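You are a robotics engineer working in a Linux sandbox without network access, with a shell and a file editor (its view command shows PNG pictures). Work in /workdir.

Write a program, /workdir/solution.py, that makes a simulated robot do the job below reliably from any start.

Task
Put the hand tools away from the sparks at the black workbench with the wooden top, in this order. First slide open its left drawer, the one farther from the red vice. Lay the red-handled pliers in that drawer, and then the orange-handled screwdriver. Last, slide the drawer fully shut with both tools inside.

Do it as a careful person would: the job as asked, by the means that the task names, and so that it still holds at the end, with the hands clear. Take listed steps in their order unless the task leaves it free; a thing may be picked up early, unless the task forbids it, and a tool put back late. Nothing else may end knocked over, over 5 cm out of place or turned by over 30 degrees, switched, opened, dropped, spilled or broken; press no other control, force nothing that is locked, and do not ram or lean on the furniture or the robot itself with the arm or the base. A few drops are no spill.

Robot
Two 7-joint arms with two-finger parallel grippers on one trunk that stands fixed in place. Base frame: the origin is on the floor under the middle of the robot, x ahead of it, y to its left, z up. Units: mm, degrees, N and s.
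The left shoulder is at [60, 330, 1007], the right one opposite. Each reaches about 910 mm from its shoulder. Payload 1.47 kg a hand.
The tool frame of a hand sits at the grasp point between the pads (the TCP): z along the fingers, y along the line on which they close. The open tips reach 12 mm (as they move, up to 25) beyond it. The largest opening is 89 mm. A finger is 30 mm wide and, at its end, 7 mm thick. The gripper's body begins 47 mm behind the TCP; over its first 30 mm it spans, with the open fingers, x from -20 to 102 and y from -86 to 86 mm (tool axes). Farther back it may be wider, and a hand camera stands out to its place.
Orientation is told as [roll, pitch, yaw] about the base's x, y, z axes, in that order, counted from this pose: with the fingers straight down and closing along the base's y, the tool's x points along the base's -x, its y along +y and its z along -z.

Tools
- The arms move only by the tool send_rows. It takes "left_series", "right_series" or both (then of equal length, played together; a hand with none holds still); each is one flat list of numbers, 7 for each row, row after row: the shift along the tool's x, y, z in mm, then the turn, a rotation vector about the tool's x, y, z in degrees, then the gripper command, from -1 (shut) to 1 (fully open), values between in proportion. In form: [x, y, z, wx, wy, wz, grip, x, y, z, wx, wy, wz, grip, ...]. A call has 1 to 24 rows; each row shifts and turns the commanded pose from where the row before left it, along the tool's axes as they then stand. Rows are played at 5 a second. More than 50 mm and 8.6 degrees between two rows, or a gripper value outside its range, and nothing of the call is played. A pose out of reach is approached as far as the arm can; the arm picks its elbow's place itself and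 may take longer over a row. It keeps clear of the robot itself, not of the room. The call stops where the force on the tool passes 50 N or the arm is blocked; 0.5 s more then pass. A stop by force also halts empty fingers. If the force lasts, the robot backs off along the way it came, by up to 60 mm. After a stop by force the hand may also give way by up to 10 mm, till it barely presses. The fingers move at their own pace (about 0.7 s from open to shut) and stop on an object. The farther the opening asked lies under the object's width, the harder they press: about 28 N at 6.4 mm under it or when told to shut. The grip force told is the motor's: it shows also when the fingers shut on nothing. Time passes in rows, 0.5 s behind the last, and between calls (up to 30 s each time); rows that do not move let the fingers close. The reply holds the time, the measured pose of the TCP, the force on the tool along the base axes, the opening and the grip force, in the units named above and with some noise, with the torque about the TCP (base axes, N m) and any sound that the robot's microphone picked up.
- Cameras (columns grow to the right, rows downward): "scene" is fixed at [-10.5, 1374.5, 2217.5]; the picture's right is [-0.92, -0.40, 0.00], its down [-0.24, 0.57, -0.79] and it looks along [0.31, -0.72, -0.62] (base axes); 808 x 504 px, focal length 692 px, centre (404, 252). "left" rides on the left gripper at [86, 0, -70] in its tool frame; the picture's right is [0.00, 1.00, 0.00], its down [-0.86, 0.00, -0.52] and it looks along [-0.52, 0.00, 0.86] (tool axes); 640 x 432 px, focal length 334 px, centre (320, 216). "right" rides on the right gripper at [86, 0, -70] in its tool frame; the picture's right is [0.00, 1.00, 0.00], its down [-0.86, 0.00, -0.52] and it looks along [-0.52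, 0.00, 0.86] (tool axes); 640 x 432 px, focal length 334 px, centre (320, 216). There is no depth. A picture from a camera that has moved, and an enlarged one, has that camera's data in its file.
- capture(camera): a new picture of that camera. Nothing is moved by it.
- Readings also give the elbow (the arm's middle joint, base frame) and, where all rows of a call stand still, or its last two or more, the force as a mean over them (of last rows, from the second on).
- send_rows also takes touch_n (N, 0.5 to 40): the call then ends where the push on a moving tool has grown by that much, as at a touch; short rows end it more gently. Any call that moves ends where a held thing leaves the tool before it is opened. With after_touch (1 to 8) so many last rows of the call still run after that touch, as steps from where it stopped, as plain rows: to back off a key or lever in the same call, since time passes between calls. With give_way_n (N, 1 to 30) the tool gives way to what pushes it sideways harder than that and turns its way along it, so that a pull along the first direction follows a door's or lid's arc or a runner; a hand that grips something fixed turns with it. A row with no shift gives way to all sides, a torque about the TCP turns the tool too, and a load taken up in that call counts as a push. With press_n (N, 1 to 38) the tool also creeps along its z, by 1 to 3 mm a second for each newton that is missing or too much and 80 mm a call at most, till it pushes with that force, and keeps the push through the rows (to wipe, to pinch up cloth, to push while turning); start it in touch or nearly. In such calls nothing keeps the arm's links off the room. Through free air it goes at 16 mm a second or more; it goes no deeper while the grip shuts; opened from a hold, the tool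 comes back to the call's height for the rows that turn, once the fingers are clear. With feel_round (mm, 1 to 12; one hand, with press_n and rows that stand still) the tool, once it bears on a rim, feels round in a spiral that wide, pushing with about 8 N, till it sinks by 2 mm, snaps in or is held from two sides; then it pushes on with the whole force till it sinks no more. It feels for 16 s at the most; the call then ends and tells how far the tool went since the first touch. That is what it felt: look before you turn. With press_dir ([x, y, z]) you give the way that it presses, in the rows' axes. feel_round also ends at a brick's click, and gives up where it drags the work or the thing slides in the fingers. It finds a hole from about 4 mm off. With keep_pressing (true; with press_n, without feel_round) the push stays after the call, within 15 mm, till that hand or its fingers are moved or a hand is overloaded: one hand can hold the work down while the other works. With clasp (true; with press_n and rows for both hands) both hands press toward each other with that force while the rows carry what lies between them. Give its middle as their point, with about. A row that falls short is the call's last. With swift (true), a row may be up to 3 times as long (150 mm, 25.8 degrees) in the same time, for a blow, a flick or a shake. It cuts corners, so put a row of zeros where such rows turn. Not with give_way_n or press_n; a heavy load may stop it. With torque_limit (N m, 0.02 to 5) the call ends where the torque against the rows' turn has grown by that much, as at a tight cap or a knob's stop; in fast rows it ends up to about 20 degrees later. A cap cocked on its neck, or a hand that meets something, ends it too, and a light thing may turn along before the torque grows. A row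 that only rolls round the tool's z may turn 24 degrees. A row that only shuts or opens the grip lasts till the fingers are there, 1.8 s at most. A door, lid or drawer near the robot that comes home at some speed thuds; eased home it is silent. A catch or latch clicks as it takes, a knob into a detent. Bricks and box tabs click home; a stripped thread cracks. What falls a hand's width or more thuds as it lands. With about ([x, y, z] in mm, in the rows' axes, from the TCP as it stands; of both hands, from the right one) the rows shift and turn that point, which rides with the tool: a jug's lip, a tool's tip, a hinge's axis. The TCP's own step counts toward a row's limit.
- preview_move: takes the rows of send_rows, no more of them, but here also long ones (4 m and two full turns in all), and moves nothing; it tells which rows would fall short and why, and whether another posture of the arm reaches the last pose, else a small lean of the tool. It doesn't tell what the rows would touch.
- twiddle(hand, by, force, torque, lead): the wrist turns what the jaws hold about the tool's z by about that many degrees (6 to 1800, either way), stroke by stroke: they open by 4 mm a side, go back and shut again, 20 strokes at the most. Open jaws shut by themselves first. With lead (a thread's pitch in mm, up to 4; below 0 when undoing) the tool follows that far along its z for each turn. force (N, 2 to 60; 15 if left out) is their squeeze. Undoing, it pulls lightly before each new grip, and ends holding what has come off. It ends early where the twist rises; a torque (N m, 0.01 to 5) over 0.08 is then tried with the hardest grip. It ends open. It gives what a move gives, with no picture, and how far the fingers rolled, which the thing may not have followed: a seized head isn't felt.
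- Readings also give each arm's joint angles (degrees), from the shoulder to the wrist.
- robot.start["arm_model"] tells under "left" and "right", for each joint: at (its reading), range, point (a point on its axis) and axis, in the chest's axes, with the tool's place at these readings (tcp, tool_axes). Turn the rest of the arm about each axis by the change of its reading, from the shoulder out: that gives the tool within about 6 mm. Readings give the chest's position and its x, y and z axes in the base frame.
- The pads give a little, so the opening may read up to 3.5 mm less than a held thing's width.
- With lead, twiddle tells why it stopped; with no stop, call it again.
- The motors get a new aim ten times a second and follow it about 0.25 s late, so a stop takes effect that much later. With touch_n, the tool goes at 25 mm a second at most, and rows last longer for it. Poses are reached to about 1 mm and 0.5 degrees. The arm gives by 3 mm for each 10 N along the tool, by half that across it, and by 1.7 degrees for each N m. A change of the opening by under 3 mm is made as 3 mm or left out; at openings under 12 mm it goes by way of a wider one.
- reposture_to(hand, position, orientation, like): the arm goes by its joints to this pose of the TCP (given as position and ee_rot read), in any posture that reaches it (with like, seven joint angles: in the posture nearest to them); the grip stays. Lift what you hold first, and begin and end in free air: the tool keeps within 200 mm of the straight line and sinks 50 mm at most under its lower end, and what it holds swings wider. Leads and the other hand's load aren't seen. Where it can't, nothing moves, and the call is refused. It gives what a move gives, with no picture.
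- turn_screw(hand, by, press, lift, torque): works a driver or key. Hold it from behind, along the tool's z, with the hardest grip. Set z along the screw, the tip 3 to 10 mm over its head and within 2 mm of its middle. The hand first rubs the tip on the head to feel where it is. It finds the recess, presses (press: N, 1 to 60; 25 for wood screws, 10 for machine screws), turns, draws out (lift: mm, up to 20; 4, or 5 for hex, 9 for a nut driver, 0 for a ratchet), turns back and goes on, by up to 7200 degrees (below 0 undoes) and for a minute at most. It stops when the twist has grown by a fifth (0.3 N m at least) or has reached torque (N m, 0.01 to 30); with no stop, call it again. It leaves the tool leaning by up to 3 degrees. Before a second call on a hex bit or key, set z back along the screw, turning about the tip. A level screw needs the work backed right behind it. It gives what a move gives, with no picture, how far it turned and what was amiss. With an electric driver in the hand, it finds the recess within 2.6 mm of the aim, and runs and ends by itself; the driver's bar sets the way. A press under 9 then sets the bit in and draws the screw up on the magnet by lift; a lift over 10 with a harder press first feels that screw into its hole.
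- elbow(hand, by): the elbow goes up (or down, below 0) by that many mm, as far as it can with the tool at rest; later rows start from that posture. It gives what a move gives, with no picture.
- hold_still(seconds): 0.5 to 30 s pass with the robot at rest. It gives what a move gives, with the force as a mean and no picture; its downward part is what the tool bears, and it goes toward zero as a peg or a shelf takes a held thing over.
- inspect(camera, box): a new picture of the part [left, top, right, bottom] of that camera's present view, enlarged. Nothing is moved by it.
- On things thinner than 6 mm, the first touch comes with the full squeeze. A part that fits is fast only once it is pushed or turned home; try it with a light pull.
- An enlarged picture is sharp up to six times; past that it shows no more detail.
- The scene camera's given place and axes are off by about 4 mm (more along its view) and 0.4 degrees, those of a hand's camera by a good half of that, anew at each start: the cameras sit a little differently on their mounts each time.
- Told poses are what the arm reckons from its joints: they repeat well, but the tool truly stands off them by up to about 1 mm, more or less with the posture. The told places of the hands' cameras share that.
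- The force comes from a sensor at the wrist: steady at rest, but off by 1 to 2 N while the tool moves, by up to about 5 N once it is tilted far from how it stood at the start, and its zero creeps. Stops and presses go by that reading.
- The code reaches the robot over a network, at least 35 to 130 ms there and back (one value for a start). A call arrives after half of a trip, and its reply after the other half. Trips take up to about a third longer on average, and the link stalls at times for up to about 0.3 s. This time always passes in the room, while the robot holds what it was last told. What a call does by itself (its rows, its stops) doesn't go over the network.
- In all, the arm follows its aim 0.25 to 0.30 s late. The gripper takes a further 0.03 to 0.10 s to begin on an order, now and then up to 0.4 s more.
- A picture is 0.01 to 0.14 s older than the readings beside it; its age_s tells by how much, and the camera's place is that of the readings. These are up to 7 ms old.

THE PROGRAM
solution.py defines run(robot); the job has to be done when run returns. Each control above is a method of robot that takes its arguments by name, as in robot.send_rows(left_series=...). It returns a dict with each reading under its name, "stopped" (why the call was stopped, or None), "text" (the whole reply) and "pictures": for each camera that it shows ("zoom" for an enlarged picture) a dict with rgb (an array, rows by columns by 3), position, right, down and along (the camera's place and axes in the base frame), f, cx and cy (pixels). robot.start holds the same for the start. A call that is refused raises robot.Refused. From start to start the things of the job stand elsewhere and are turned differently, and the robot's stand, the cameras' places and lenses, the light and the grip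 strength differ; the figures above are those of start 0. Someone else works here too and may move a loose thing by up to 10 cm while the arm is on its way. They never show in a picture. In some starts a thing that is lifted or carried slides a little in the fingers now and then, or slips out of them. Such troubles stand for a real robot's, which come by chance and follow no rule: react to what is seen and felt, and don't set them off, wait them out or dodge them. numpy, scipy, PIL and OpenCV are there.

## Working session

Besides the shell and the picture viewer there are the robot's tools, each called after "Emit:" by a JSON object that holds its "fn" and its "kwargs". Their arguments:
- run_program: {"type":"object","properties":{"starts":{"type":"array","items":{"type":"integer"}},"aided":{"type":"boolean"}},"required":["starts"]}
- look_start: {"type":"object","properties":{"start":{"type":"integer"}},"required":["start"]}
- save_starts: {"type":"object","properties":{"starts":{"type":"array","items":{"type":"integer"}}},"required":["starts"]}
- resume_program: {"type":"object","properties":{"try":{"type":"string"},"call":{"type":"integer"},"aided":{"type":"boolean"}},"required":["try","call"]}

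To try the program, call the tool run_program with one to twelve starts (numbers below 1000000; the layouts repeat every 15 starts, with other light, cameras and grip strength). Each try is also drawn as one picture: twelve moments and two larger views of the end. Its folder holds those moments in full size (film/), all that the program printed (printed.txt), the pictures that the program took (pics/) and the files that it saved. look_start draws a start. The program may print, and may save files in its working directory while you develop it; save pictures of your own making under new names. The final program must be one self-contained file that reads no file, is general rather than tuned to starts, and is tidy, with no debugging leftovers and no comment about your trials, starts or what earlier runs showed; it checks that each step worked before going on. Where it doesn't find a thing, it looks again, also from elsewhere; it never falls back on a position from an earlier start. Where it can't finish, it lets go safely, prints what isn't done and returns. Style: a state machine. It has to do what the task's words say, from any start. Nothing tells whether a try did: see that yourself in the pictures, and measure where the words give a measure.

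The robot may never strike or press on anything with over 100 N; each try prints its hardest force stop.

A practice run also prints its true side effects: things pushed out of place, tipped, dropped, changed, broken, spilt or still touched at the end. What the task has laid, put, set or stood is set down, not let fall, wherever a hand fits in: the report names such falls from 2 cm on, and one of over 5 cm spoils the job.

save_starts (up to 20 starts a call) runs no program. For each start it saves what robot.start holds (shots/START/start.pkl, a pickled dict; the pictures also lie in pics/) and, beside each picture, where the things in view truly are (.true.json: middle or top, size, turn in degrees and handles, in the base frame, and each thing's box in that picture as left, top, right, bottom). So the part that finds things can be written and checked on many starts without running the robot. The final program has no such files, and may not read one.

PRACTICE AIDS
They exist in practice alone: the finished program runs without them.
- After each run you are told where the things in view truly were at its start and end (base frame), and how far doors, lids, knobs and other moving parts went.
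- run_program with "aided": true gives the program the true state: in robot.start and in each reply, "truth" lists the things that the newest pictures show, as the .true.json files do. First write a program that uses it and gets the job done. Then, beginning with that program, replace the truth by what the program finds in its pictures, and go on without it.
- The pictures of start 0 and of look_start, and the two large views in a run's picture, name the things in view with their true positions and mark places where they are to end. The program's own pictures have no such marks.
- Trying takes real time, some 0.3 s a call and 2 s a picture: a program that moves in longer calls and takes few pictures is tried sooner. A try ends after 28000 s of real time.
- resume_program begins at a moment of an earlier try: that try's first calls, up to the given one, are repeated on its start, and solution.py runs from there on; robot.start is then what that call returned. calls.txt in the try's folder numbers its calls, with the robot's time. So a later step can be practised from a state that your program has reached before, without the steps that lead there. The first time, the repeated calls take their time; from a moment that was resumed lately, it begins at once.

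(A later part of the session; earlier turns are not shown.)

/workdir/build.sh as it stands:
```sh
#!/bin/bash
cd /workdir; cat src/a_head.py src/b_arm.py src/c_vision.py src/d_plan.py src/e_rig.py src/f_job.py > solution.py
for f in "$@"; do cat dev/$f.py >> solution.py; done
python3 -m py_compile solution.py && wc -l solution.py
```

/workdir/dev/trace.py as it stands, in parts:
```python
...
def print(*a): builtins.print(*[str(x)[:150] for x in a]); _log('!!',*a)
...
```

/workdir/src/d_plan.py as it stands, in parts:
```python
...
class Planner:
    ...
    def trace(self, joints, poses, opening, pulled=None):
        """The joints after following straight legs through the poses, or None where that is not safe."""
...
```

```bash
cd /workdir && cat > dev/moves.py <<'E'
import sys,glob,re,os,numpy as np
for run in sorted(glob.glob('/workdir/runs/*')):
    f=run+'/trace.txt'; f=f if os.path.exists(f) else run+'/printed.txt'
    if not os.path.exists(f): continue
    st=None; prev=None; B=None
    for l in open(f):
        if l.startswith('== '): st=l.split()[1]
        m=re.search(r'bench=\[(.*)\]',l)
        if m: B=np.array(m.group(1).split(),float)
        m=re.match(r'   find_tool (\w+) z900 ([\d.]+) \[(.*)\]',l)
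        if m and st in('check_tool','take_tool'):
            p=np.array(m.group(3).split(),float)
            if prev and prev[0]==m.group(1):
                q=prev[1]; d=np.linalg.norm(p[:2]-q[:2]); a=(p[3]-q[3]+180)%360-180
                if d>25:
                    r=lambda p:min(np.hypot(p[0]-60,p[1]-y) for y in(330,-330))
                    c,s=np.cos(np.radians(B[3])),np.sin(np.radians(B[3])); loc=lambda p:np.array([[c,s],[-s,c]])@(p[:2]-B[:2])
                    print(run[14:].ljust(15),'L',int(run.split('start')[-1])%15,m.group(1)[:4],f"d={d:.0f} turn={a:.0f} reach {r(q):.0f}->{r(p):.0f} bench {loc(q).round()}->{loc(p).round()}")
            prev=(m.group(1),p)
        if l.startswith('== carry_tool') or l.startswith('!!'): prev=None
E
python3 dev/moves.py; ./build.sh trace
```

```text
005_start0      L 0 plie d=33 turn=-7 reach 673->643 bench [  84. -494.]->[  54. -480.]
008_start7      L 7 plie d=78 turn=-20 reach 836->843 bench [ 426. -269.]->[ 411. -192.]
009_start19     L 4 plie d=76 turn=-12 reach 517->572 bench [  98. -273.]->[ 126. -203.]
009_start28     L 13 scre d=90 turn=4 reach 720->740 bench [ 130. -184.]->[ 178. -259.]
016_start1005   L 0 scre d=59 turn=-3 reach 784->785 bench [ 141. -153.]->[145. -95.]
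016_start1008   L 3 plie d=68 turn=-37 reach 704->678 bench [ 361. -176.]->[ 316. -125.]
1329 solution.py
```

Emit:
{"fn": "run_program", "kwargs": {"starts": [37,52,67,82,97,112,41,56,71,33,48,63]}}

```text
start 37: the program ran to its end; ended at 263 s after 126 calls; force stops 0; side effects: none; picture: runs/017_start37/film.png
truly, at the start (base frame, mm): left workbench drawer middle [645.0, 129.0, 778.0], slid to 0.0 (shut 0.0, open 415.0); pliers middle [873.0, -133.0, 908.0], turned -135.0 degrees; cross screwdriver middle [628.0, 21.0, 915.0], turned 166.0 degrees
truly, at the end (base frame, mm): left workbench drawer middle [645.0, 129.0, 778.0], slid to -0.0 (shut 0.0, open 415.0); cross screwdriver middle [624.0, 12.0, 762.0], turned 92.0 degrees
truly, parts that move: left workbench drawer slides from 0 (shut) to 415 (open) mm: 0 at the start, 0 to 286.9 on the way, -0 at the end
Both tools are in the left drawer, and it is shut.

start 52: the program ran to its end; ended at 243 s after 111 calls; force stops 0; side effects: none; picture: runs/017_start52/film.png
truly, at the start (base frame, mm): left workbench drawer middle [645.0, 129.0, 778.0], slid to 0.0 (shut 0.0, open 415.0); pliers middle [873.0, -133.0, 908.0], turned -135.0 degrees; cross screwdriver middle [628.0, 21.0, 915.0], turned 166.0 degrees
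truly, at the end (base frame, mm): left workbench drawer middle [645.0, 129.0, 778.0], slid to 0.0 (shut 0.0, open 415.0); pliers middle [619.0, 256.0, 755.0], turned -90.0 degrees; cross screwdriver middle [626.0, 3.0, 762.0], turned 88.0 degrees
truly, parts that move: left workbench drawer slides from 0 (shut) to 415 (open) mm: 0 at the start, 0 to 287.8 on the way, 0 at the end
Both tools are in the left drawer, and it is shut.

start 67: the program ran to its end; ended at 386 s after 228 calls; force stops 0; side effects: none; picture: runs/017_start67/film.png
truly, at the start (base frame, mm): left workbench drawer middle [645.0, 129.0, 778.0], slid to 0.0 (shut 0.0, open 415.0); pliers middle [873.0, -133.0, 908.0], turned -135.0 degrees; cross screwdriver middle [628.0, 21.0, 915.0], turned 166.0 degrees
truly, at the end (base frame, mm): left workbench drawer middle [645.0, 129.0, 778.0], slid to 0.0 (shut 0.0, open 415.0)
truly, parts that move: left workbench drawer slides from 0 (shut) to 415 (open) mm: 0 at the start, 0 to 267.9 on the way, 0 at the end
carry_tool: the pliers slipped from the fingers
carry_tool: the screwdriver slipped from the fingers
carry_tool: the screwdriver slipped from the fingers
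Both tools are in the left drawer, and it is shut.

start 82: the program ran to its end; ended at 243 s after 111 calls; force stops 0; side effects: none; picture: runs/017_start82/film.png
truly, at the start (base frame, mm): left workbench drawer middle [645.0, 129.0, 778.0], slid to 0.0 (shut 0.0, open 415.0); pliers middle [873.0, -133.0, 908.0], turned -135.0 degrees; cross screwdriver middle [628.0, 21.0, 915.0], turned 166.0 degrees
truly, at the end (base frame, mm): left workbench drawer middle [645.0, 129.0, 778.0], slid to -0.0 (shut 0.0, open 415.0); pliers middle [628.0, 260.0, 755.0], turned -89.0 degrees; cross screwdriver middle [635.0, 4.0, 762.0], turned 90.0 degrees
truly, parts that move: left workbench drawer slides from 0 (shut) to 415 (open) mm: 0 at the start, 0 to 299 on the way, -0 at the end
Both tools are in the left drawer, and it is shut.

start 97: the program ran to its end; ended at 232 s after 112 calls; force stops 0; side effects: none; picture: runs/017_start97/film.png
truly, at the start (base frame, mm): left workbench drawer middle [645.0, 129.0, 778.0], slid to 0.0 (shut 0.0, open 415.0); pliers middle [873.0, -133.0, 908.0], turned -135.0 degrees; cross screwdriver middle [628.0, 21.0, 915.0], turned 166.0 degrees
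truly, at the end (base frame, mm): left workbench drawer middle [645.0, 129.0, 778.0], slid to -0.0 (shut 0.0, open 415.0); pliers middle [630.0, 255.0, 755.0], turned -88.0 degrees; cross screwdriver middle [635.0, 3.0, 762.0], turned 90.0 degrees
truly, parts that move: left workbench drawer slides from 0 (shut) to 415 (open) mm: 0 at the start, 0 to 297.6 on the way, -0 at the end
Both tools are in the left drawer, and it is shut.

start 112: the program ran to its end; ended at 281 s after 135 calls; force stops 0; side effects: none; picture: runs/017_start112/film.png
truly, at the start (base frame, mm): left workbench drawer middle [645.0, 129.0, 778.0], slid to 0.0 (shut 0.0, open 415.0); pliers middle [873.0, -133.0, 908.0], turned -135.0 degrees; cross screwdriver middle [628.0, 21.0, 915.0], turned 166.0 degrees
truly, at the end (base frame, mm): left workbench drawer middle [645.0, 129.0, 778.0], slid to -0.0 (shut 0.0, open 415.0); pliers middle [613.0, 251.0, 755.0], turned -90.0 degrees; cross screwdriver middle [625.0, -3.0, 762.0], turned 90.0 degrees
truly, parts that move: left workbench drawer slides from 0 (shut) to 415 (open) mm: 0 at the start, 0 to 287.3 on the way, -0 at the end
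carry_tool: the pliers slipped from the fingers
Both tools are in the left drawer, and it is shut.

start 41: the program ran to its end; ended at 301 s after 140 calls; force stops 0; side effects: none; picture: runs/017_start41/film.png
truly, at the start (base frame, mm): left workbench drawer middle [645.0, 129.0, 778.0], slid to 0.0 (shut 0.0, open 415.0); pliers middle [812.0, -403.0, 908.0], turned 117.0 degrees; cross screwdriver middle [753.0, -121.0, 915.0], turned 64.0 degrees
truly, at the end (base frame, mm): left workbench drawer middle [645.0, 129.0, 778.0], slid to -0.0 (shut 0.0, open 415.0); pliers middle [634.0, 2.0, 755.0], turned 91.0 degrees; cross screwdriver middle [626.0, 260.0, 762.0], turned 90.0 degrees
truly, parts that move: left workbench drawer slides from 0 (shut) to 415 (open) mm: 0 at the start, 0 to 287.2 on the way, -0 at the end; right workbench drawer slides from 0 (shut) to 415 (open) mm: 0 at the start, 0 to 0 on the way, 0 at the end
carry_tool: the pliers slipped from the fingers
Both tools are in the left drawer, and it is shut.

start 56: the program ran to its end; ended at 387 s after 208 calls; force stops 0; side effects: none; picture: runs/017_start56/film.png
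truly, at the start (base frame, mm): left workbench drawer middle [645.0, 129.0, 778.0], slid to 0.0 (shut 0.0, open 415.0); pliers middle [812.0, -403.0, 908.0], turned 117.0 degrees; cross screwdriver middle [753.0, -121.0, 915.0], turned 64.0 degrees
truly, at the end (base frame, mm): left workbench drawer middle [645.0, 129.0, 778.0], slid to -0.0 (shut 0.0, open 415.0); pliers middle [605.0, 12.0, 755.0], turned 89.0 degrees; cross screwdriver middle [605.0, 266.0, 762.0], turned 93.0 degrees
truly, parts that move: left workbench drawer slides from 0 (shut) to 415 (open) mm: 0 at the start, 0 to 278 on the way, -0 at the end
carry_tool: the pliers slipped from the fingers
carry_tool: the screwdriver slipped from the fingers
carry_tool: the screwdriver slipped from the fingers
carry_tool: the screwdriver slipped from the fingers
Both tools are in the left drawer, and it is shut.

start 71: the program ran to its end; ended at 242 s after 112 calls; force stops 0; side effects: none; picture: runs/017_start71/film.png
truly, at the start (base frame, mm): left workbench drawer middle [645.0, 129.0, 778.0], slid to 0.0 (shut 0.0, open 415.0); pliers middle [812.0, -403.0, 908.0], turned 117.0 degrees; cross screwdriver middle [753.0, -121.0, 915.0], turned 64.0 degrees
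truly, at the end (base frame, mm): left workbench drawer middle [645.0, 129.0, 778.0], slid to 0.1 (shut 0.0, open 415.0); pliers middle [630.0, -3.0, 755.0], turned 89.0 degrees; cross screwdriver middle [623.0, 258.0, 762.0], turned 88.0 degrees
truly, parts that move: left workbench drawer slides from 0 (shut) to 415 (open) mm: 0 at the start, 0 to 289.4 on the way, 0.1 at the end; right workbench drawer slides from 0 (shut) to 415 (open) mm: 0 at the start, 0 to 0 on the way, 0 at the end
Both tools are in the left drawer, and it is shut.

start 33: the program ran to its end; ended at 221 s after 110 calls; force stops 0; side effects: none; picture: runs/017_start33/film.png
truly, at the start (base frame, mm): left workbench drawer middle [689.0, -436.0, 778.0], slid to 0.0 (shut 0.0, open 415.0); pliers middle [671.0, -671.0, 908.0], turned -123.0 degrees; cross screwdriver middle [714.0, -196.0, 915.0], turned -113.0 degrees; tape measure middle [509.0, -693.0, 933.0], turned -45.0 degrees
truly, at the end (base frame, mm): left workbench drawer middle [689.0, -436.0, 778.0], slid to -0.0 (shut 0.0, open 415.0); pliers middle [578.0, -496.0, 755.0], turned -130.0 degrees; cross screwdriver middle [757.0, -327.0, 762.0], turned -134.0 degrees
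truly, parts that move: left workbench drawer slides from 0 (shut) to 415 (open) mm: 0 at the start, 0 to 269.4 on the way, -0 at the end
Both tools are in the left drawer, and it is shut.

start 48: the program ran to its end; ended at 230 s after 111 calls; force stops 0; side effects: none; picture: runs/017_start48/film.png
truly, at the start (base frame, mm): left workbench drawer middle [689.0, -436.0, 778.0], slid to 0.0 (shut 0.0, open 415.0); pliers middle [671.0, -671.0, 908.0], turned -123.0 degrees; cross screwdriver middle [714.0, -196.0, 915.0], turned -113.0 degrees; tape measure middle [509.0, -693.0, 933.0], turned -45.0 degrees
truly, at the end (base frame, mm): left workbench drawer middle [689.0, -436.0, 778.0], slid to -0.0 (shut 0.0, open 415.0); pliers middle [564.0, -506.0, 755.0], turned -131.0 degrees; cross screwdriver middle [765.0, -345.0, 760.0], turned -149.0 degrees
truly, parts that move: left workbench drawer slides from 0 (shut) to 415 (open) mm: 0 at the start, 0 to 269.3 on the way, -0 at the end
carry_tool: the screwdriver slipped from the fingers
Both tools are in the left drawer, and it is shut.

start 63: the program ran to its end; ended at 216 s after 110 calls; force stops 0; side effects: none; picture: runs/017_start63/film.png
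truly, at the start (base frame, mm): left workbench drawer middle [689.0, -436.0, 778.0], slid to 0.0 (shut 0.0, open 415.0); pliers middle [671.0, -671.0, 908.0], turned -123.0 degrees; cross screwdriver middle [714.0, -196.0, 915.0], turned -113.0 degrees; tape measure middle [509.0, -693.0, 933.0], turned -45.0 degrees
truly, at the end (base frame, mm): left workbench drawer middle [689.0, -436.0, 778.0], slid to -0.0 (shut 0.0, open 415.0); pliers middle [575.0, -491.0, 755.0], turned -128.0 degrees; cross screwdriver middle [755.0, -319.0, 762.0], turned -136.0 degrees
truly, parts that move: left workbench drawer slides from 0 (shut) to 415 (open) mm: 0 at the start, 0 to 270.1 on the way, -0 at the end
Both tools are in the left drawer, and it is shut.
```

```bash
cd /workdir && python3 dev/review.py 017; python3 dev/moves.py | tail -5; grep -h "leave_handle" runs/017*/trace.txt | grep -v "pulled=-\|pulled=[0-9]\." | cut -c1-120
```

```text
start33 bench 0.97 near 1.06 in 1.15 moved w 49.7 33.1 F8  
start37 bench 0.95 near 0.91 in 1.15 moved s71/-177 s9/179 w 51.6 33.6 F9  
start41 bench 1.01 near 0.94 in 1.11 moved p47/21 w 46.8 49.2 33.2 F11  
start48 bench 0.99 near 1.09 in 1.15 moved p32/27 w 50.8 33.2 F8  
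start52 bench 0.90 near 0.94 in 1.12 moved w 49.2 33.6 F8  
start56 bench 0.99 near 0.86 in 1.11 moved w 48.8 52.9 33.7 33.2 33.7 34.3 F9  
start63 bench 0.98 near 1.04 in 1.15 moved w 49.7 33.6 F8  
start67 bench 0.87 near 0.71 in 1.13 moved s51/-1 w 50.0 33.5 33.2 34.0 F21  
start71 bench 0.97 near 0.94 in 1.13 moved w 48.8 34.0 F8  
start82 bench 0.87 near 1.01 in 1.05 moved w 49.1 33.6 F9  
start97 bench 0.98 near 1.02 in 1.05 moved w 49.2 33.1 F6  
start112 bench 0.96 near 0.97 in 0.93 moved w 48.8 48.8 33.6 F7  
016_start1008   L 3 plie d=68 turn=-37 reach 704->678 bench [ 361. -176.]->[ 316. -125.]
017_start37     L 7 scre d=71 turn=-177 reach 695->681 bench [ 230. -122.]->[ 239. -193.]
017_start41     L 11 plie d=47 turn=21 reach 747->777 bench [ 356. -532.]->[ 388. -499.]
017_start48     L 3 plie d=32 turn=27 reach 704->673 bench [ 359. -176.]->[ 331. -192.]
017_start67     L 7 scre d=51 turn=-1 reach 698->687 bench [ 238. -128.]->[249. -78.]
== leave_handle t=58.7 pulled=287.7 arm=right HandleGrip(side=1, slant=30, tilt=50)
== leave_handle t=48.5 pulled=269.5 arm=right HandleGrip(side=1, slant=0, tilt=8.0)
== leave_handle t=58.3 pulled=287.4 arm=right HandleGrip(side=1, slant=30, tilt=50)
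== leave_handle t=59.7 pulled=287.7 arm=right HandleGrip(side=1, slant=30, tilt=50)
== leave_handle t=51.0 pulled=269.5 arm=right HandleGrip(side=1, slant=0, tilt=8.0)
== leave_handle t=58.4 pulled=288.4 arm=right HandleGrip(side=1, slant=30, tilt=50)
== leave_handle t=63.6 pulled=278.0 arm=right HandleGrip(side=1, slant=30, tilt=50)
== leave_handle t=47.7 pulled=270.0 arm=right HandleGrip(side=1, slant=0, tilt=8.0)
== leave_handle t=64.3 pulled=275.7 arm=right HandleGrip(side=1, slant=30, tilt=50)
== leave_handle t=60.7 pulled=289.7 arm=right HandleGrip(side=1, slant=30, tilt=50)
== leave_handle t=57.2 pulled=299.7 arm=right HandleGrip(side=1, slant=30, tilt=50)
== leave_handle t=56.7 pulled=297.9 arm=right HandleGrip(side=1, slant=30, tilt=50)
```

View /workdir/pics/m.png

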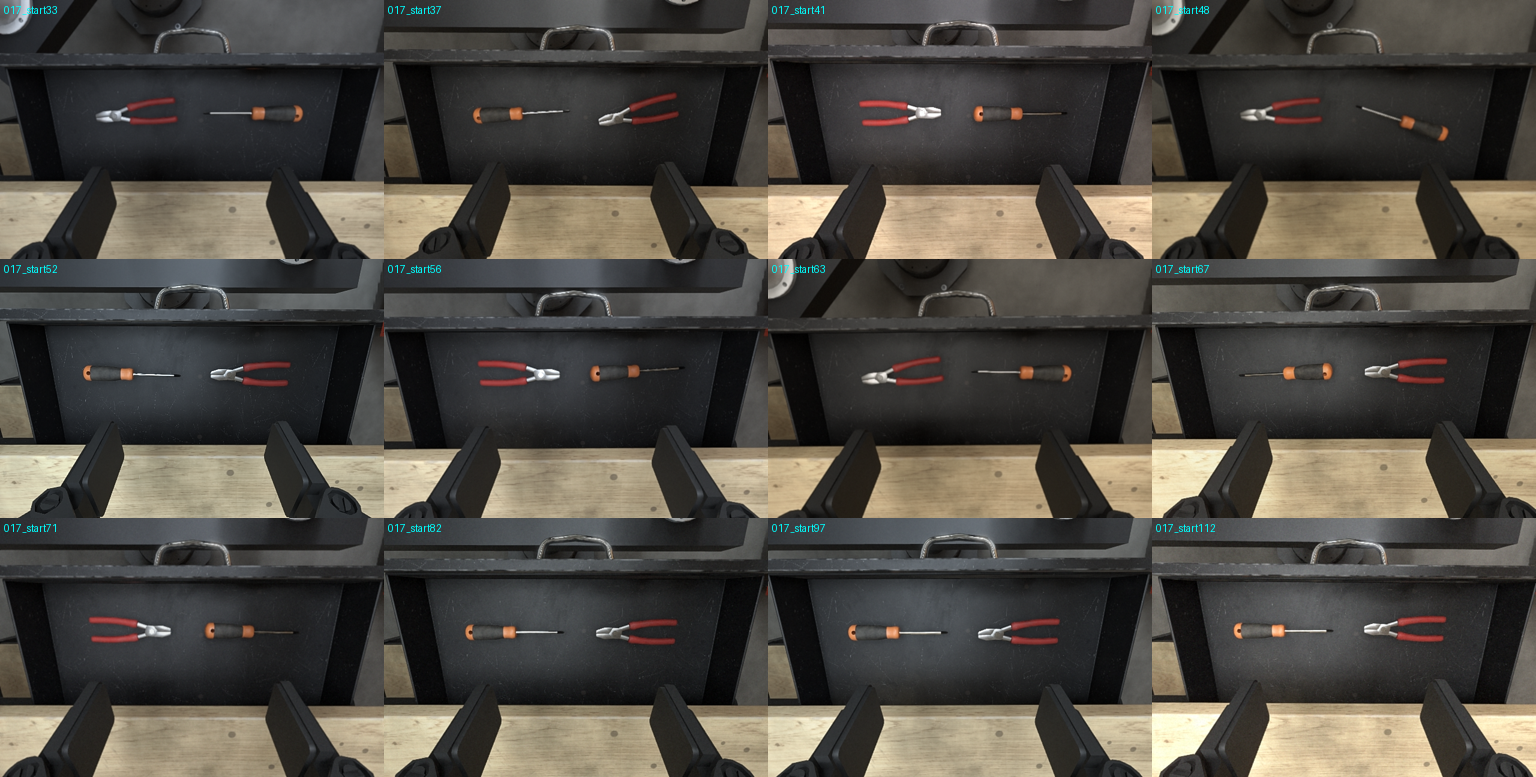

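```bash
cd /workdir && sed -n '/== find_drawer/,/== look_for_tool/p' runs/017_start67/trace.txt | cut -c1-200; sed -n '/== shut_drawer/,$p' runs/017_start67/trace.txt | grep -v post| cut -c1-200; grep -n "find_handle" runs/017_start67/trace.txt
```

```text
== find_drawer t=10.1 pulled=0.0 arm=None bench=[445. 125.   0.   0.]
   post l p=[ 295.5  124.9 1030.2] q=[  51  -45    0  148  -17   65 -123] dq=0.5 
   rows l n=1  p=[ 295.7  125.  1031. ] err=[ 0.2 -0.   0. ] F=[ 0.  -0.3 -0.1] w=88.8 g=0.0 q=[  51  -45    0  148  -17   65 -123]  
   view 7 left
   find_front_edge [440.  125.    0.   -0.4]
   find_handle [ 16.3   8.7 799.5]
== open_drawer t=16.9 pulled=0.0 arm=left bench=[440.7 133.7   0.   -0.4]
   post l p=[ 439.5  271.2 1458.1] q=[  8 -35   0  95   1  60  -1] dq=1.3 
   post r p=[345.9 104.2 979.9] q=[  21  -10   34  138 -104   12   51] dq=1.2 
   rows r n=1  p=[346.6 104.8 980.1] err=[ 0.2 -0.   0.1] F=[0.5 0.1 0.2] w=35.5 g=0.1 q=[  21  -10   34  137 -104   12   52]  
   rows r n=10  p=[407.8 105.8 805.7] err=[ 0.1 -0.2 -0.5] F=[1.2 0.  0.5] w=35.5 g=0.0 q=[  33   36   29  138 -151   82   75]  
   rows r n=10 6 p=[450.5 130.9 799.7] err=[-0.3  0.2 -0.5] F=[0.9 0.2 0.1] w=35.5 g=0.0 q=[  32   40   26  129 -155   77   73]  
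   rows r n=1  p=[450.5 130.7 800.5] err=[-0.3  0.   0.3] F=[ 0.9 -0.3  2.1] w=11.2 g=20.0 q=[  32   40   26  129 -155   77   73]  
   rows r n=1  p=[450.5 130.7 800.5] err=[0. 0. 0.] F=[1.3 0.4 0.5] w=11.2 g=19.6 q=[  32   40   26  129 -155   77   73]  
   rows r n=9 36 p=[439.2 128.9 801. ] err=[13.7 -2.   0.5] F=[17.6  4.5  0.1] w=11.2 g=19.9 q=[  34   40   27  131 -152   80   73]  
   rows r n=22 18 p=[324.8 128.3 801.3] err=[ 4.3 -1.5  0.3] F=[ 5.1 -2.3  0.8] w=11.2 g=19.9 q=[  41   39   35  140 -139   92   73]  
   rows r n=1  p=[324.8 128.2 801.2] err=[ 4.3 -1.6  0.2] F=[1.2 0.4 0. ] w=22.5 g=0.0 q=[  41   39   35  140 -139   92   73]  
   rows r n=9  p=[327.1 130.8 810.6] err=[2.6 1.3 4.5] F=[ 3.1 -1.   5.5] w=23.5 g=3.0 q=[  17   23   45  134 -130   32   75]  
   rows r n=1  p=[331.6 131.1 814.3] err=[7.1 1.6 8.2] F=[ 5.4 -2.1 10.4] w=11.5 g=20.0 q=[  17   23   45  134 -130   33   75]  
   rows r n=1  p=[331.6 131.  814.6] err=[ 0.  -0.1  0.3] F=[ 0.2 -2.7 -0.8] w=12.0 g=19.9 q=[  17   23   45  133 -129   31   74]  
   rows r n=24 18 p=[216.1 131.3 814.4] err=[ 4.  -0.6 -0.1] F=[ 4.6 -2.  -1.9] w=12.0 g=19.7 q=[  26   17   52  142 -116   41   78]  
   rows r n=7 18 p=[181.6 130.9 814.2] err=[ 4.3 -1.2 -0.4] F=[ 5.  -2.8 -1.3] w=12.0 g=20.2 q=[  29   16   55  143 -111   44   79]  
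== leave_handle t=64.3 pulled=275.7 arm=right HandleGrip(side=1, slant=30, tilt=50)
   rows r n=1  p=[181.7 130.8 814.2] err=[ 4.4 -1.3 -0.4] F=[0.3 0.1 0.1] w=35.5 g=0.0 q=[  29   16   55  143 -112   44   79]  
   rows r n=5  p=[153.4 106.6 848. ] err=[0.1 0.5 0.9] F=[0.2 0.  0.1] w=35.5 g=0.2 q=[  28    0   60  148 -100   33   77]  
   rows r n=7  p=[146.5 106.4 981. ] err=[0.  0.6 1. ] F=[ 0.  -0.4  0. ] w=35.5 g=0.0 q=[ 50 -27  35 151 -49  23  28]  
== check_open t=69.5 pulled=275.7 arm=right
   post r p=[ 223.2  136.2 1072.6] q=[ 81  -2   5 108 -36  74  96] dq=5.6 
   rows r n=1  p=[ 222.9  136.4 1072.7] err=[-0.1  0.1  0.1] F=[ 0.3  0.9 -0.4] w=88.8 g=0.2 q=[ 81  -2   5 108 -36  74  96]  
   view 8 right
   find_handle [-242.7   -8.   799.5]
== look_for_tool t=73.0 pulled=257.7 arm=right
== shut_drawer t=306.2 pulled=257.7 arm=left
   rows l n=1  p=[161.6 120.3 979.7] err=[-0.1 -0.2 -0.2] F=[-1.   0.  -0.5] w=35.5 g=0.0 q=[  99  -37    1  152  -34   90 -157]  
   rows l n=7  p=[161.8 121.2 842.6] err=[ 0.2  0.7 -0.2] F=[-1.3  0.  -0.4] w=35.5 g=0.0 q=[  96  -19    1  164  -40   66 -141]  
   rows l n=10 6 p=[193.  133.3 805.8] err=[0.2 0.  0. ] F=[-1.1 -0.1 -0.1] w=35.5 g=0.2 q=[  90  -13   -3  167  -51   56 -137]  
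   rows l n=1  p=[191.9 133.3 803.8] err=[-0.9  0.  -2. ] F=[-4.3 -2.2 -1. ] w=12.0 g=19.8 q=[  90  -13   -3  167  -51   56 -138]  
   rows l n=1  p=[191.9 133.3 803.8] err=[0. 0. 0.] F=[-1.1 -0.2 -0.3] w=12.0 g=20.2 q=[  90  -13   -3  167  -51   56 -137]  
   rows l n=24 18 p=[307.1 133.  803.8] err=[-2.7  0.6  0. ] F=[-5.  -1.3 -0.1] w=12.0 g=19.8 q=[  74   -7  -15  162  -72   46 -144]  
   rows l n=2 18 p=[318.1 133.1 803.7] err=[-1.5  0.7 -0.1] F=[-4.6 -0.1 -0.3] w=12.0 g=19.9 q=[  73   -6  -16  161  -74   45 -145]  
   rows l n=1  p=[319.4 132.9 806. ] err=[-0.2  0.5  2.2] F=[-1.5 -0.1 -0.3] w=21.5 g=0.0 q=[  73   -6  -16  161  -74   45 -144]  
   rows l n=9  p=[320.3 133.  801.5] err=[ 0.1 -0.4  1.4] F=[-1.6  0.  -1.1] w=21.5 g=0.0 q=[ 89  25  -6 154 -82  80 -94]  
   rows l n=1  p=[319.7 133.9 799.4] err=[-0.5  0.5 -0.7] F=[-2.4  0.3 -8.1] w=11.2 g=19.9 q=[ 90  25  -6 154 -82  80 -94]  
   rows l n=1  p=[319.8 133.9 799.4] err=[0.1 0.  0. ] F=[-2.2  0.  -7.9] w=11.2 g=19.9 q=[ 90  25  -6 154 -82  80 -94]  
   rows l n=23 18 p=[427.9 134.  799.1] err=[-3.4  0.9 -0.3] F=[-5.5 -0.4 -8.1] w=11.2 g=19.8 q=[  80   29  -18  148 -101   73  -95]  
   rows l n=21 20 p=[460.3 133.7 799. ] err=[-11.    0.   -0.1] F=[-20.2  -1.   -5.5] w=11.2 g=20.0 q=[  76   30  -20  145 -106   70  -96]  ['heard: click']
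== leave_handle t=341.8 pulled=-9.0 arm=left HandleGrip(side=1, slant=15, tilt=50)
   rows l n=1  p=[460.5 133.7 799.2] err=[-10.8   0.    0.1] F=[-1.5  0.  -0.9] w=35.5 g=0.1 q=[  76   30  -20  145 -105   70  -96]  
   rows l n=5  p=[414.8 124.4 808.6] err=[-1.9  2.1  3. ] F=[-1.3  0.3 -0.9] w=35.5 g=0.0 q=[ 81  26 -16 149 -98  74 -98]  
   rows l n=10  p=[349.8 121.3 983.4] err=[-2.3  1.9  3.4] F=[-1.4 -0.1 -0.7] w=35.5 g=0.1 q=[  82  -32  -17  153  -65   72 -165]  
== check_shut t=348.0 pulled=-9.0 arm=left
   rows l n=1  p=[ 299.8  134.4 1031.2] err=[-0.5 -0.3  0.2] F=[-1.  0.  0.] w=88.8 g=0.1 q=[  49  -46    0  149  -16   65 -126]  
   view 57 left
   find_front_edge [439.8 133.7   0.   -0.4]
   find_handle [ 17.    0.  799.5]
== shut_drawer t=351.2 pulled=0.0 arm=left
   rows r n=1  p=[342.5 134.5 979.9] err=[-0.3  0.2 -0.1] F=[0.8 1.3 0.2] w=35.5 g=0.1 q=[ 74   6   0 119 -61  58  21]  
   rows r n=10  p=[403.4 134.  806.7] err=[-0.1  0.1 -0.1] F=[ 1.6  1.  -0.1] w=35.5 g=0.0 q=[ 81  42  -6 113 -96  74  66]  
   rows r n=11 6 p=[452.8 134.1 799.6] err=[-0.2  0.5 -0.3] F=[1.3 1.1 0. ] w=35.5 g=0.1 q=[  77   45   -8  109 -101   70   66]  
   rows r n=1  p=[452.7 134.1 799.9] err=[-0.3  0.5  0. ] F=[1.3 0.9 0.9] w=11.2 g=19.9 q=[  77   45   -8  109 -101   70   66]  
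   rows r n=1  p=[452.7 134.1 799.9] err=[0. 0. 0.] F=[1.3 0.9 1.2] w=11.2 g=20.0 q=[  77   45   -8  109 -101   70   66]  
   rows r n=10 20 p=[455.4 135.1 799.7] err=[0. 0. 0.] F=[ 2.8  3.1 -0.1] w=11.2 g=19.9 q=[  77   45   -8  109 -101   69   66] stopped in row 8 (right hand): the force on the tool changed by as muc 
== leave_handle t=371.7 pulled=-2.7 arm=right HandleGrip(side=1, slant=0, tilt=8.0)
   rows r n=1  p=[455.1 133.6 799.7] err=[-0.3 -1.5  0. ] F=[1.4 1.2 0. ] w=36.0 g=0.0 q=[  77   45   -8  109 -101   70   66]  
   rows r n=4  p=[409.1 132.7 806.3] err=[ 0.2 -1.   0.1] F=[ 1.7  1.2 -0.2] w=36.0 g=0.0 q=[ 81  42  -6 113 -98  74  66]  
   rows r n=10  p=[343.7 135.3 979.4] err=[-1.8  0.9 -0.6] F=[1.1 1.  0. ] w=36.0 g=0.0 q=[ 72   7   2 118 -61  59  20]  
== check_shut t=376.8 pulled=-2.7 arm=right
   rows r n=1  p=[227.7 136.6 963.1] err=[-0.1  0.3 -0.2] F=[ 1.2  1.3 -0.2] w=88.8 g=0.0 q=[ 92  13   5 121 -72  82 134]  
   view 58 right
   find_front_edge [450.6 133.6   0.    0.1]
   find_handle [ 17.   -7.3 799.5]
!! Both tools are in the left drawer, and it is shut.
17:   find_handle [ 16.3   8.7 799.5]
42:   find_handle [-242.7   -8.   799.5]
77:   find_handle [-248.7   -4.   799.5]
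123:   find_handle [-244.7  -10.   799.5]
195:   find_handle [-246.7  -10.   799.5]
271:   find_handle [-250.7   -4.   799.5]
297:   find_handle [ 17.    0.  799.5]
316:   find_handle [ 17.   -7.3 799.5]
```

```bash
cd /workdir && wc -l src/*.py && cat build.sh && cat src/a_head.py src/b_arm.py
```

```text
   93 src/a_head.py
  105 src/b_arm.py
  247 src/c_vision.py
  310 src/d_plan.py
  107 src/e_rig.py
  418 src/f_job.py
 1280 total
#!/bin/bash
cd /workdir; cat src/a_head.py src/b_arm.py src/c_vision.py src/d_plan.py src/e_rig.py src/f_job.py > solution.py
for f in "$@"; do cat dev/$f.py >> solution.py; done
python3 -m py_compile solution.py && wc -l solution.py
"""Open the workbench's left drawer, lay the pliers and then the screwdriver in it, and shut it.

Lengths are in mm, angles in degrees, forces in N. The bench's own axes have their origin on the
floor under the top's front edge, at the left drawer's middle: x into the bench, y to its left.
"""
import functools
import itertools
from collections import Counter, namedtuple

import cv2
import numpy as np
from scipy.spatial.transform import Rotation

UP = np.array([0.0, 0.0, 1.0])

# The make of the bench, in its own axes.
TOP_Z, UNDERSIDE_Z = 900.0, 866.0
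TOP_DEPTH, LEFT_END, RIGHT_END = 650.0, 420.0, -1080.0
FRONT_X, FRONT_THICKNESS = 51.0, 18.0
DRAWER_HALF, DRAWER_INNER_HALF = 312.0, 280.0
DRAWER_FLOOR_Z, DRAWER_RIM_Z = 747.0, 858.0
BAR_X, BAR_Z = 15.0, 799.5
VICE_Y = RIGHT_END + 280


class Trouble(Exception):
    """A step did not work; the state machine decides what comes next."""


# ---------------------------------------------------------------- geometry

Pose = namedtuple("Pose", "p R")


def turn(axis, degrees):
    """The matrix of a turn about a unit axis."""
    x, y, z = axis
    cross = np.array([[0.0, -z, y], [z, 0.0, -x], [-y, x, 0.0]])
    angle = np.radians(degrees)
    return np.eye(3) + np.sin(angle) * cross + (1.0 - np.cos(angle)) * cross @ cross


def heading(yaw):
    return np.array([np.cos(np.radians(yaw)), np.sin(np.radians(yaw)), 0.0])


def bearing(vector):
    return float(np.degrees(np.arctan2(vector[1], vector[0])))


def wrap(degrees):
    return (degrees + 180.0) % 360.0 - 180.0


def ramp(value, low, high):
    return np.clip((value - low) / (high - low), 0.0, 1.0)


def shifted(pose, shift):
    return Pose(pose.p + shift, pose.R)


def hand_down(yaw, pitch=0.0, roll=0.0):
    """Fingers down with the camera towards yaw; pitch swings the fingers towards the camera's side."""
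    return turn(UP, yaw) @ turn((1, 0, 0), roll) @ turn((0, 1, 0), -pitch) @ np.diag([1.0, -1.0, -1.0])


def between(start, poses, step, swing):
    """Poses along straight legs from start through the given ones, at most step and swing apart."""
    result = []
    for end in poses:
        spin = Rotation.from_matrix(start.R.T @ end.R).as_rotvec()
        count = max(1, int(np.ceil(max(np.linalg.norm(end.p - start.p) / step,
                                       np.degrees(np.linalg.norm(spin)) / swing))))
        for part in np.arange(1, count + 1) / count:
            result.append(Pose(start.p + part * (end.p - start.p),
                               start.R @ Rotation.from_rotvec(part * spin).as_matrix()))
        start = end
    return result


class Place(namedtuple("Place", "x y z yaw")):
    """Upright axes in the base frame: where a thing lies and how it is turned."""

    def to_base(self, points):
        return np.asarray(points, float) @ turn(UP, self.yaw).T + self[:3]

    def to_local(self, points):
        return (np.asarray(points, float) - self[:3]) @ turn(UP, self.yaw)

    @property
    def p(self):
        return np.array(self[:3])


# ---------------------------------------------------------------- the arms

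def tip_reach(opening):
    """How far the finger tips stand beyond the TCP; they swing forward as they shut."""
    return 25.0 - 55.0 * (1.0 - np.sqrt(1.0 - ((opening / 2 - 8.7) / 55.0) ** 2))


def finger_balls(opening):
    return np.array([[x, side * (opening / 2 + 4), tip_reach(opening) - back, 11]
                     for side in (-1, 1) for x in (-6, 6) for back in (10, 35)])


def hand_balls(opening):
    knuckle = 52 + 0.26 * opening
    return np.array([[0, knuckle, -58, 13], [0, -knuckle, -58, 13], [0, 22, -72, 28], [0, -22, -72, 28],
                     [0, 15, -115, 42], [0, -15, -115, 42], [-50, 0, -112, 30], [88, 0, -72, 22],
                     [55, 0, -105, 15], [0, 0, -170, 44], [0, 0, -240, 48]])


class Arm:
    """Kinematics of one arm and its outline as balls (x, y, z, radius)."""

    def __init__(self, start, name):
        model = start["arm_model"][name]
        chest, chest_axes = np.array(start["chest position"]), np.array(start["chest axes"])
        self.name = name
        self.zero = np.array(model["at"])
        self.low, self.high = np.array(model["range"]).T
        self.points = np.array(model["point"]) @ chest_axes + chest
        self.axes = np.array(model["axis"]) @ chest_axes
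        self.axes /= np.linalg.norm(self.axes, axis=1, keepdims=True)
        self.tool = Pose(np.array(model["tcp"]) @ chest_axes + chest, (np.array(model["tool_axes"]) @ chest_axes).T)
        self.shoulder = self.points[0]
        self.sense = np.sign(self.axes[0, 2])
        self.side = np.sign(self.shoulder[1])

    def forward(self, joints):
        """The tool's pose, and a point on each joint's axis and that axis."""
        R, shift = np.eye(3), np.zeros(3)
        points, axes = np.empty((7, 3)), np.empty((7, 3))
        for i in range(7):
            points[i], axes[i] = R @ self.points[i] + shift, R @ self.axes[i]
            R = R @ turn(self.axes[i], joints[i] - self.zero[i])
            shift = points[i] - R @ self.points[i]
        return Pose(R @ self.tool.p + shift, R @ self.tool.R), points, axes

    def solve(self, pose, joints, rounds=12):
        """The least change of the joints that reaches the pose, or None."""
        for _ in range(rounds):
            now, points, axes = self.forward(joints)
            error = np.r_[pose.p - now.p, 200 * Rotation.from_matrix(pose.R @ now.R.T).as_rotvec()]
            if np.linalg.norm(error) < 0.5:
                return joints
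            jacobian = np.vstack([np.cross(axes, now.p - points).T, 200 * axes.T])
            change = np.degrees(jacobian.T @ np.linalg.solve(jacobian @ jacobian.T + 60 * np.eye(6), error))
            joints = np.clip(joints + change * min(1.0, 25 / np.abs(change).max()), self.low, self.high)
        return None

    def comfortable(self, joints, margin):
        """Away from the joints' ends by the margin, the elbow up and not stretched straight."""
        return (np.all(joints > self.low + margin) and np.all(joints < self.high - margin)
                and joints[3] > 16 + 4 * margin and abs(joints[2]) < 100)

    def within_reach(self, pose):
        """Whether the wrist, which stands 76 mm off the tool's axis, can be got there at all."""
        wrist = pose.p - 247 * pose.R[:, 2] - self.shoulder
        along = wrist @ pose.R[:, 2]
        return np.hypot(along, np.sqrt(max(0.0, wrist @ wrist - along ** 2)) - 76) < 645

    def postures(self, pose, margin):
        """Comfortable sets of joint angles for a pose."""
        wrist = pose.p - 247 * pose.R[:, 2] - self.shoulder
        found = []
        if not self.within_reach(pose):
            return found
        for twist in (0, 110, -110):
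            seed = np.array([self.sense * bearing(wrist), 0, 0, 110, twist, 60, 0.0])
            now, _, axes = self.forward(seed)
            seed[6] = np.clip(np.degrees(np.arctan2(np.cross(now.R[:, 0], pose.R[:, 0]) @ axes[6],
                                                    now.R[:, 0] @ pose.R[:, 0])), -150, 150)
            joints = self.solve(pose, seed, rounds=30)
            if joints is not None and self.comfortable(joints, margin):
                if all(np.abs(joints - other).max() > 40 for other in found):
                    found.append(joints)
        return found

    def outline(self, joints, opening):
        """Balls round the fingers, round the hand and wrist, round the forearm and round the upper arm."""
        pose, points, axes = self.forward(joints)

        def riding(balls):
            return np.c_[balls[:, :3] @ pose.R.T + pose.p, balls[:, 3]]

        wrist = [[*(points[4] + offset * axes[5]), 52] for offset in (-40, 40)]
        back = -self.sense * axes[4]
        forearm = [[*(points[4] + length * back), 60] for length in (85, 170, 255)] + [[*points[3], 90]]
        upper = [[*(points[1] + part * (points[2] - points[1])), 75] for part in (0.35, 0.7)]
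        return (riding(finger_balls(opening)), np.vstack([riding(hand_balls(opening)), wrist]),
                np.array(forearm), np.array(upper))

    def post(self):
        """Balls round the part of the arm that only turns on the spot."""
        return np.array([[*(self.shoulder - drop * UP), radius] for drop, radius in ((0, 115), (100, 85), (200, 65))])
```

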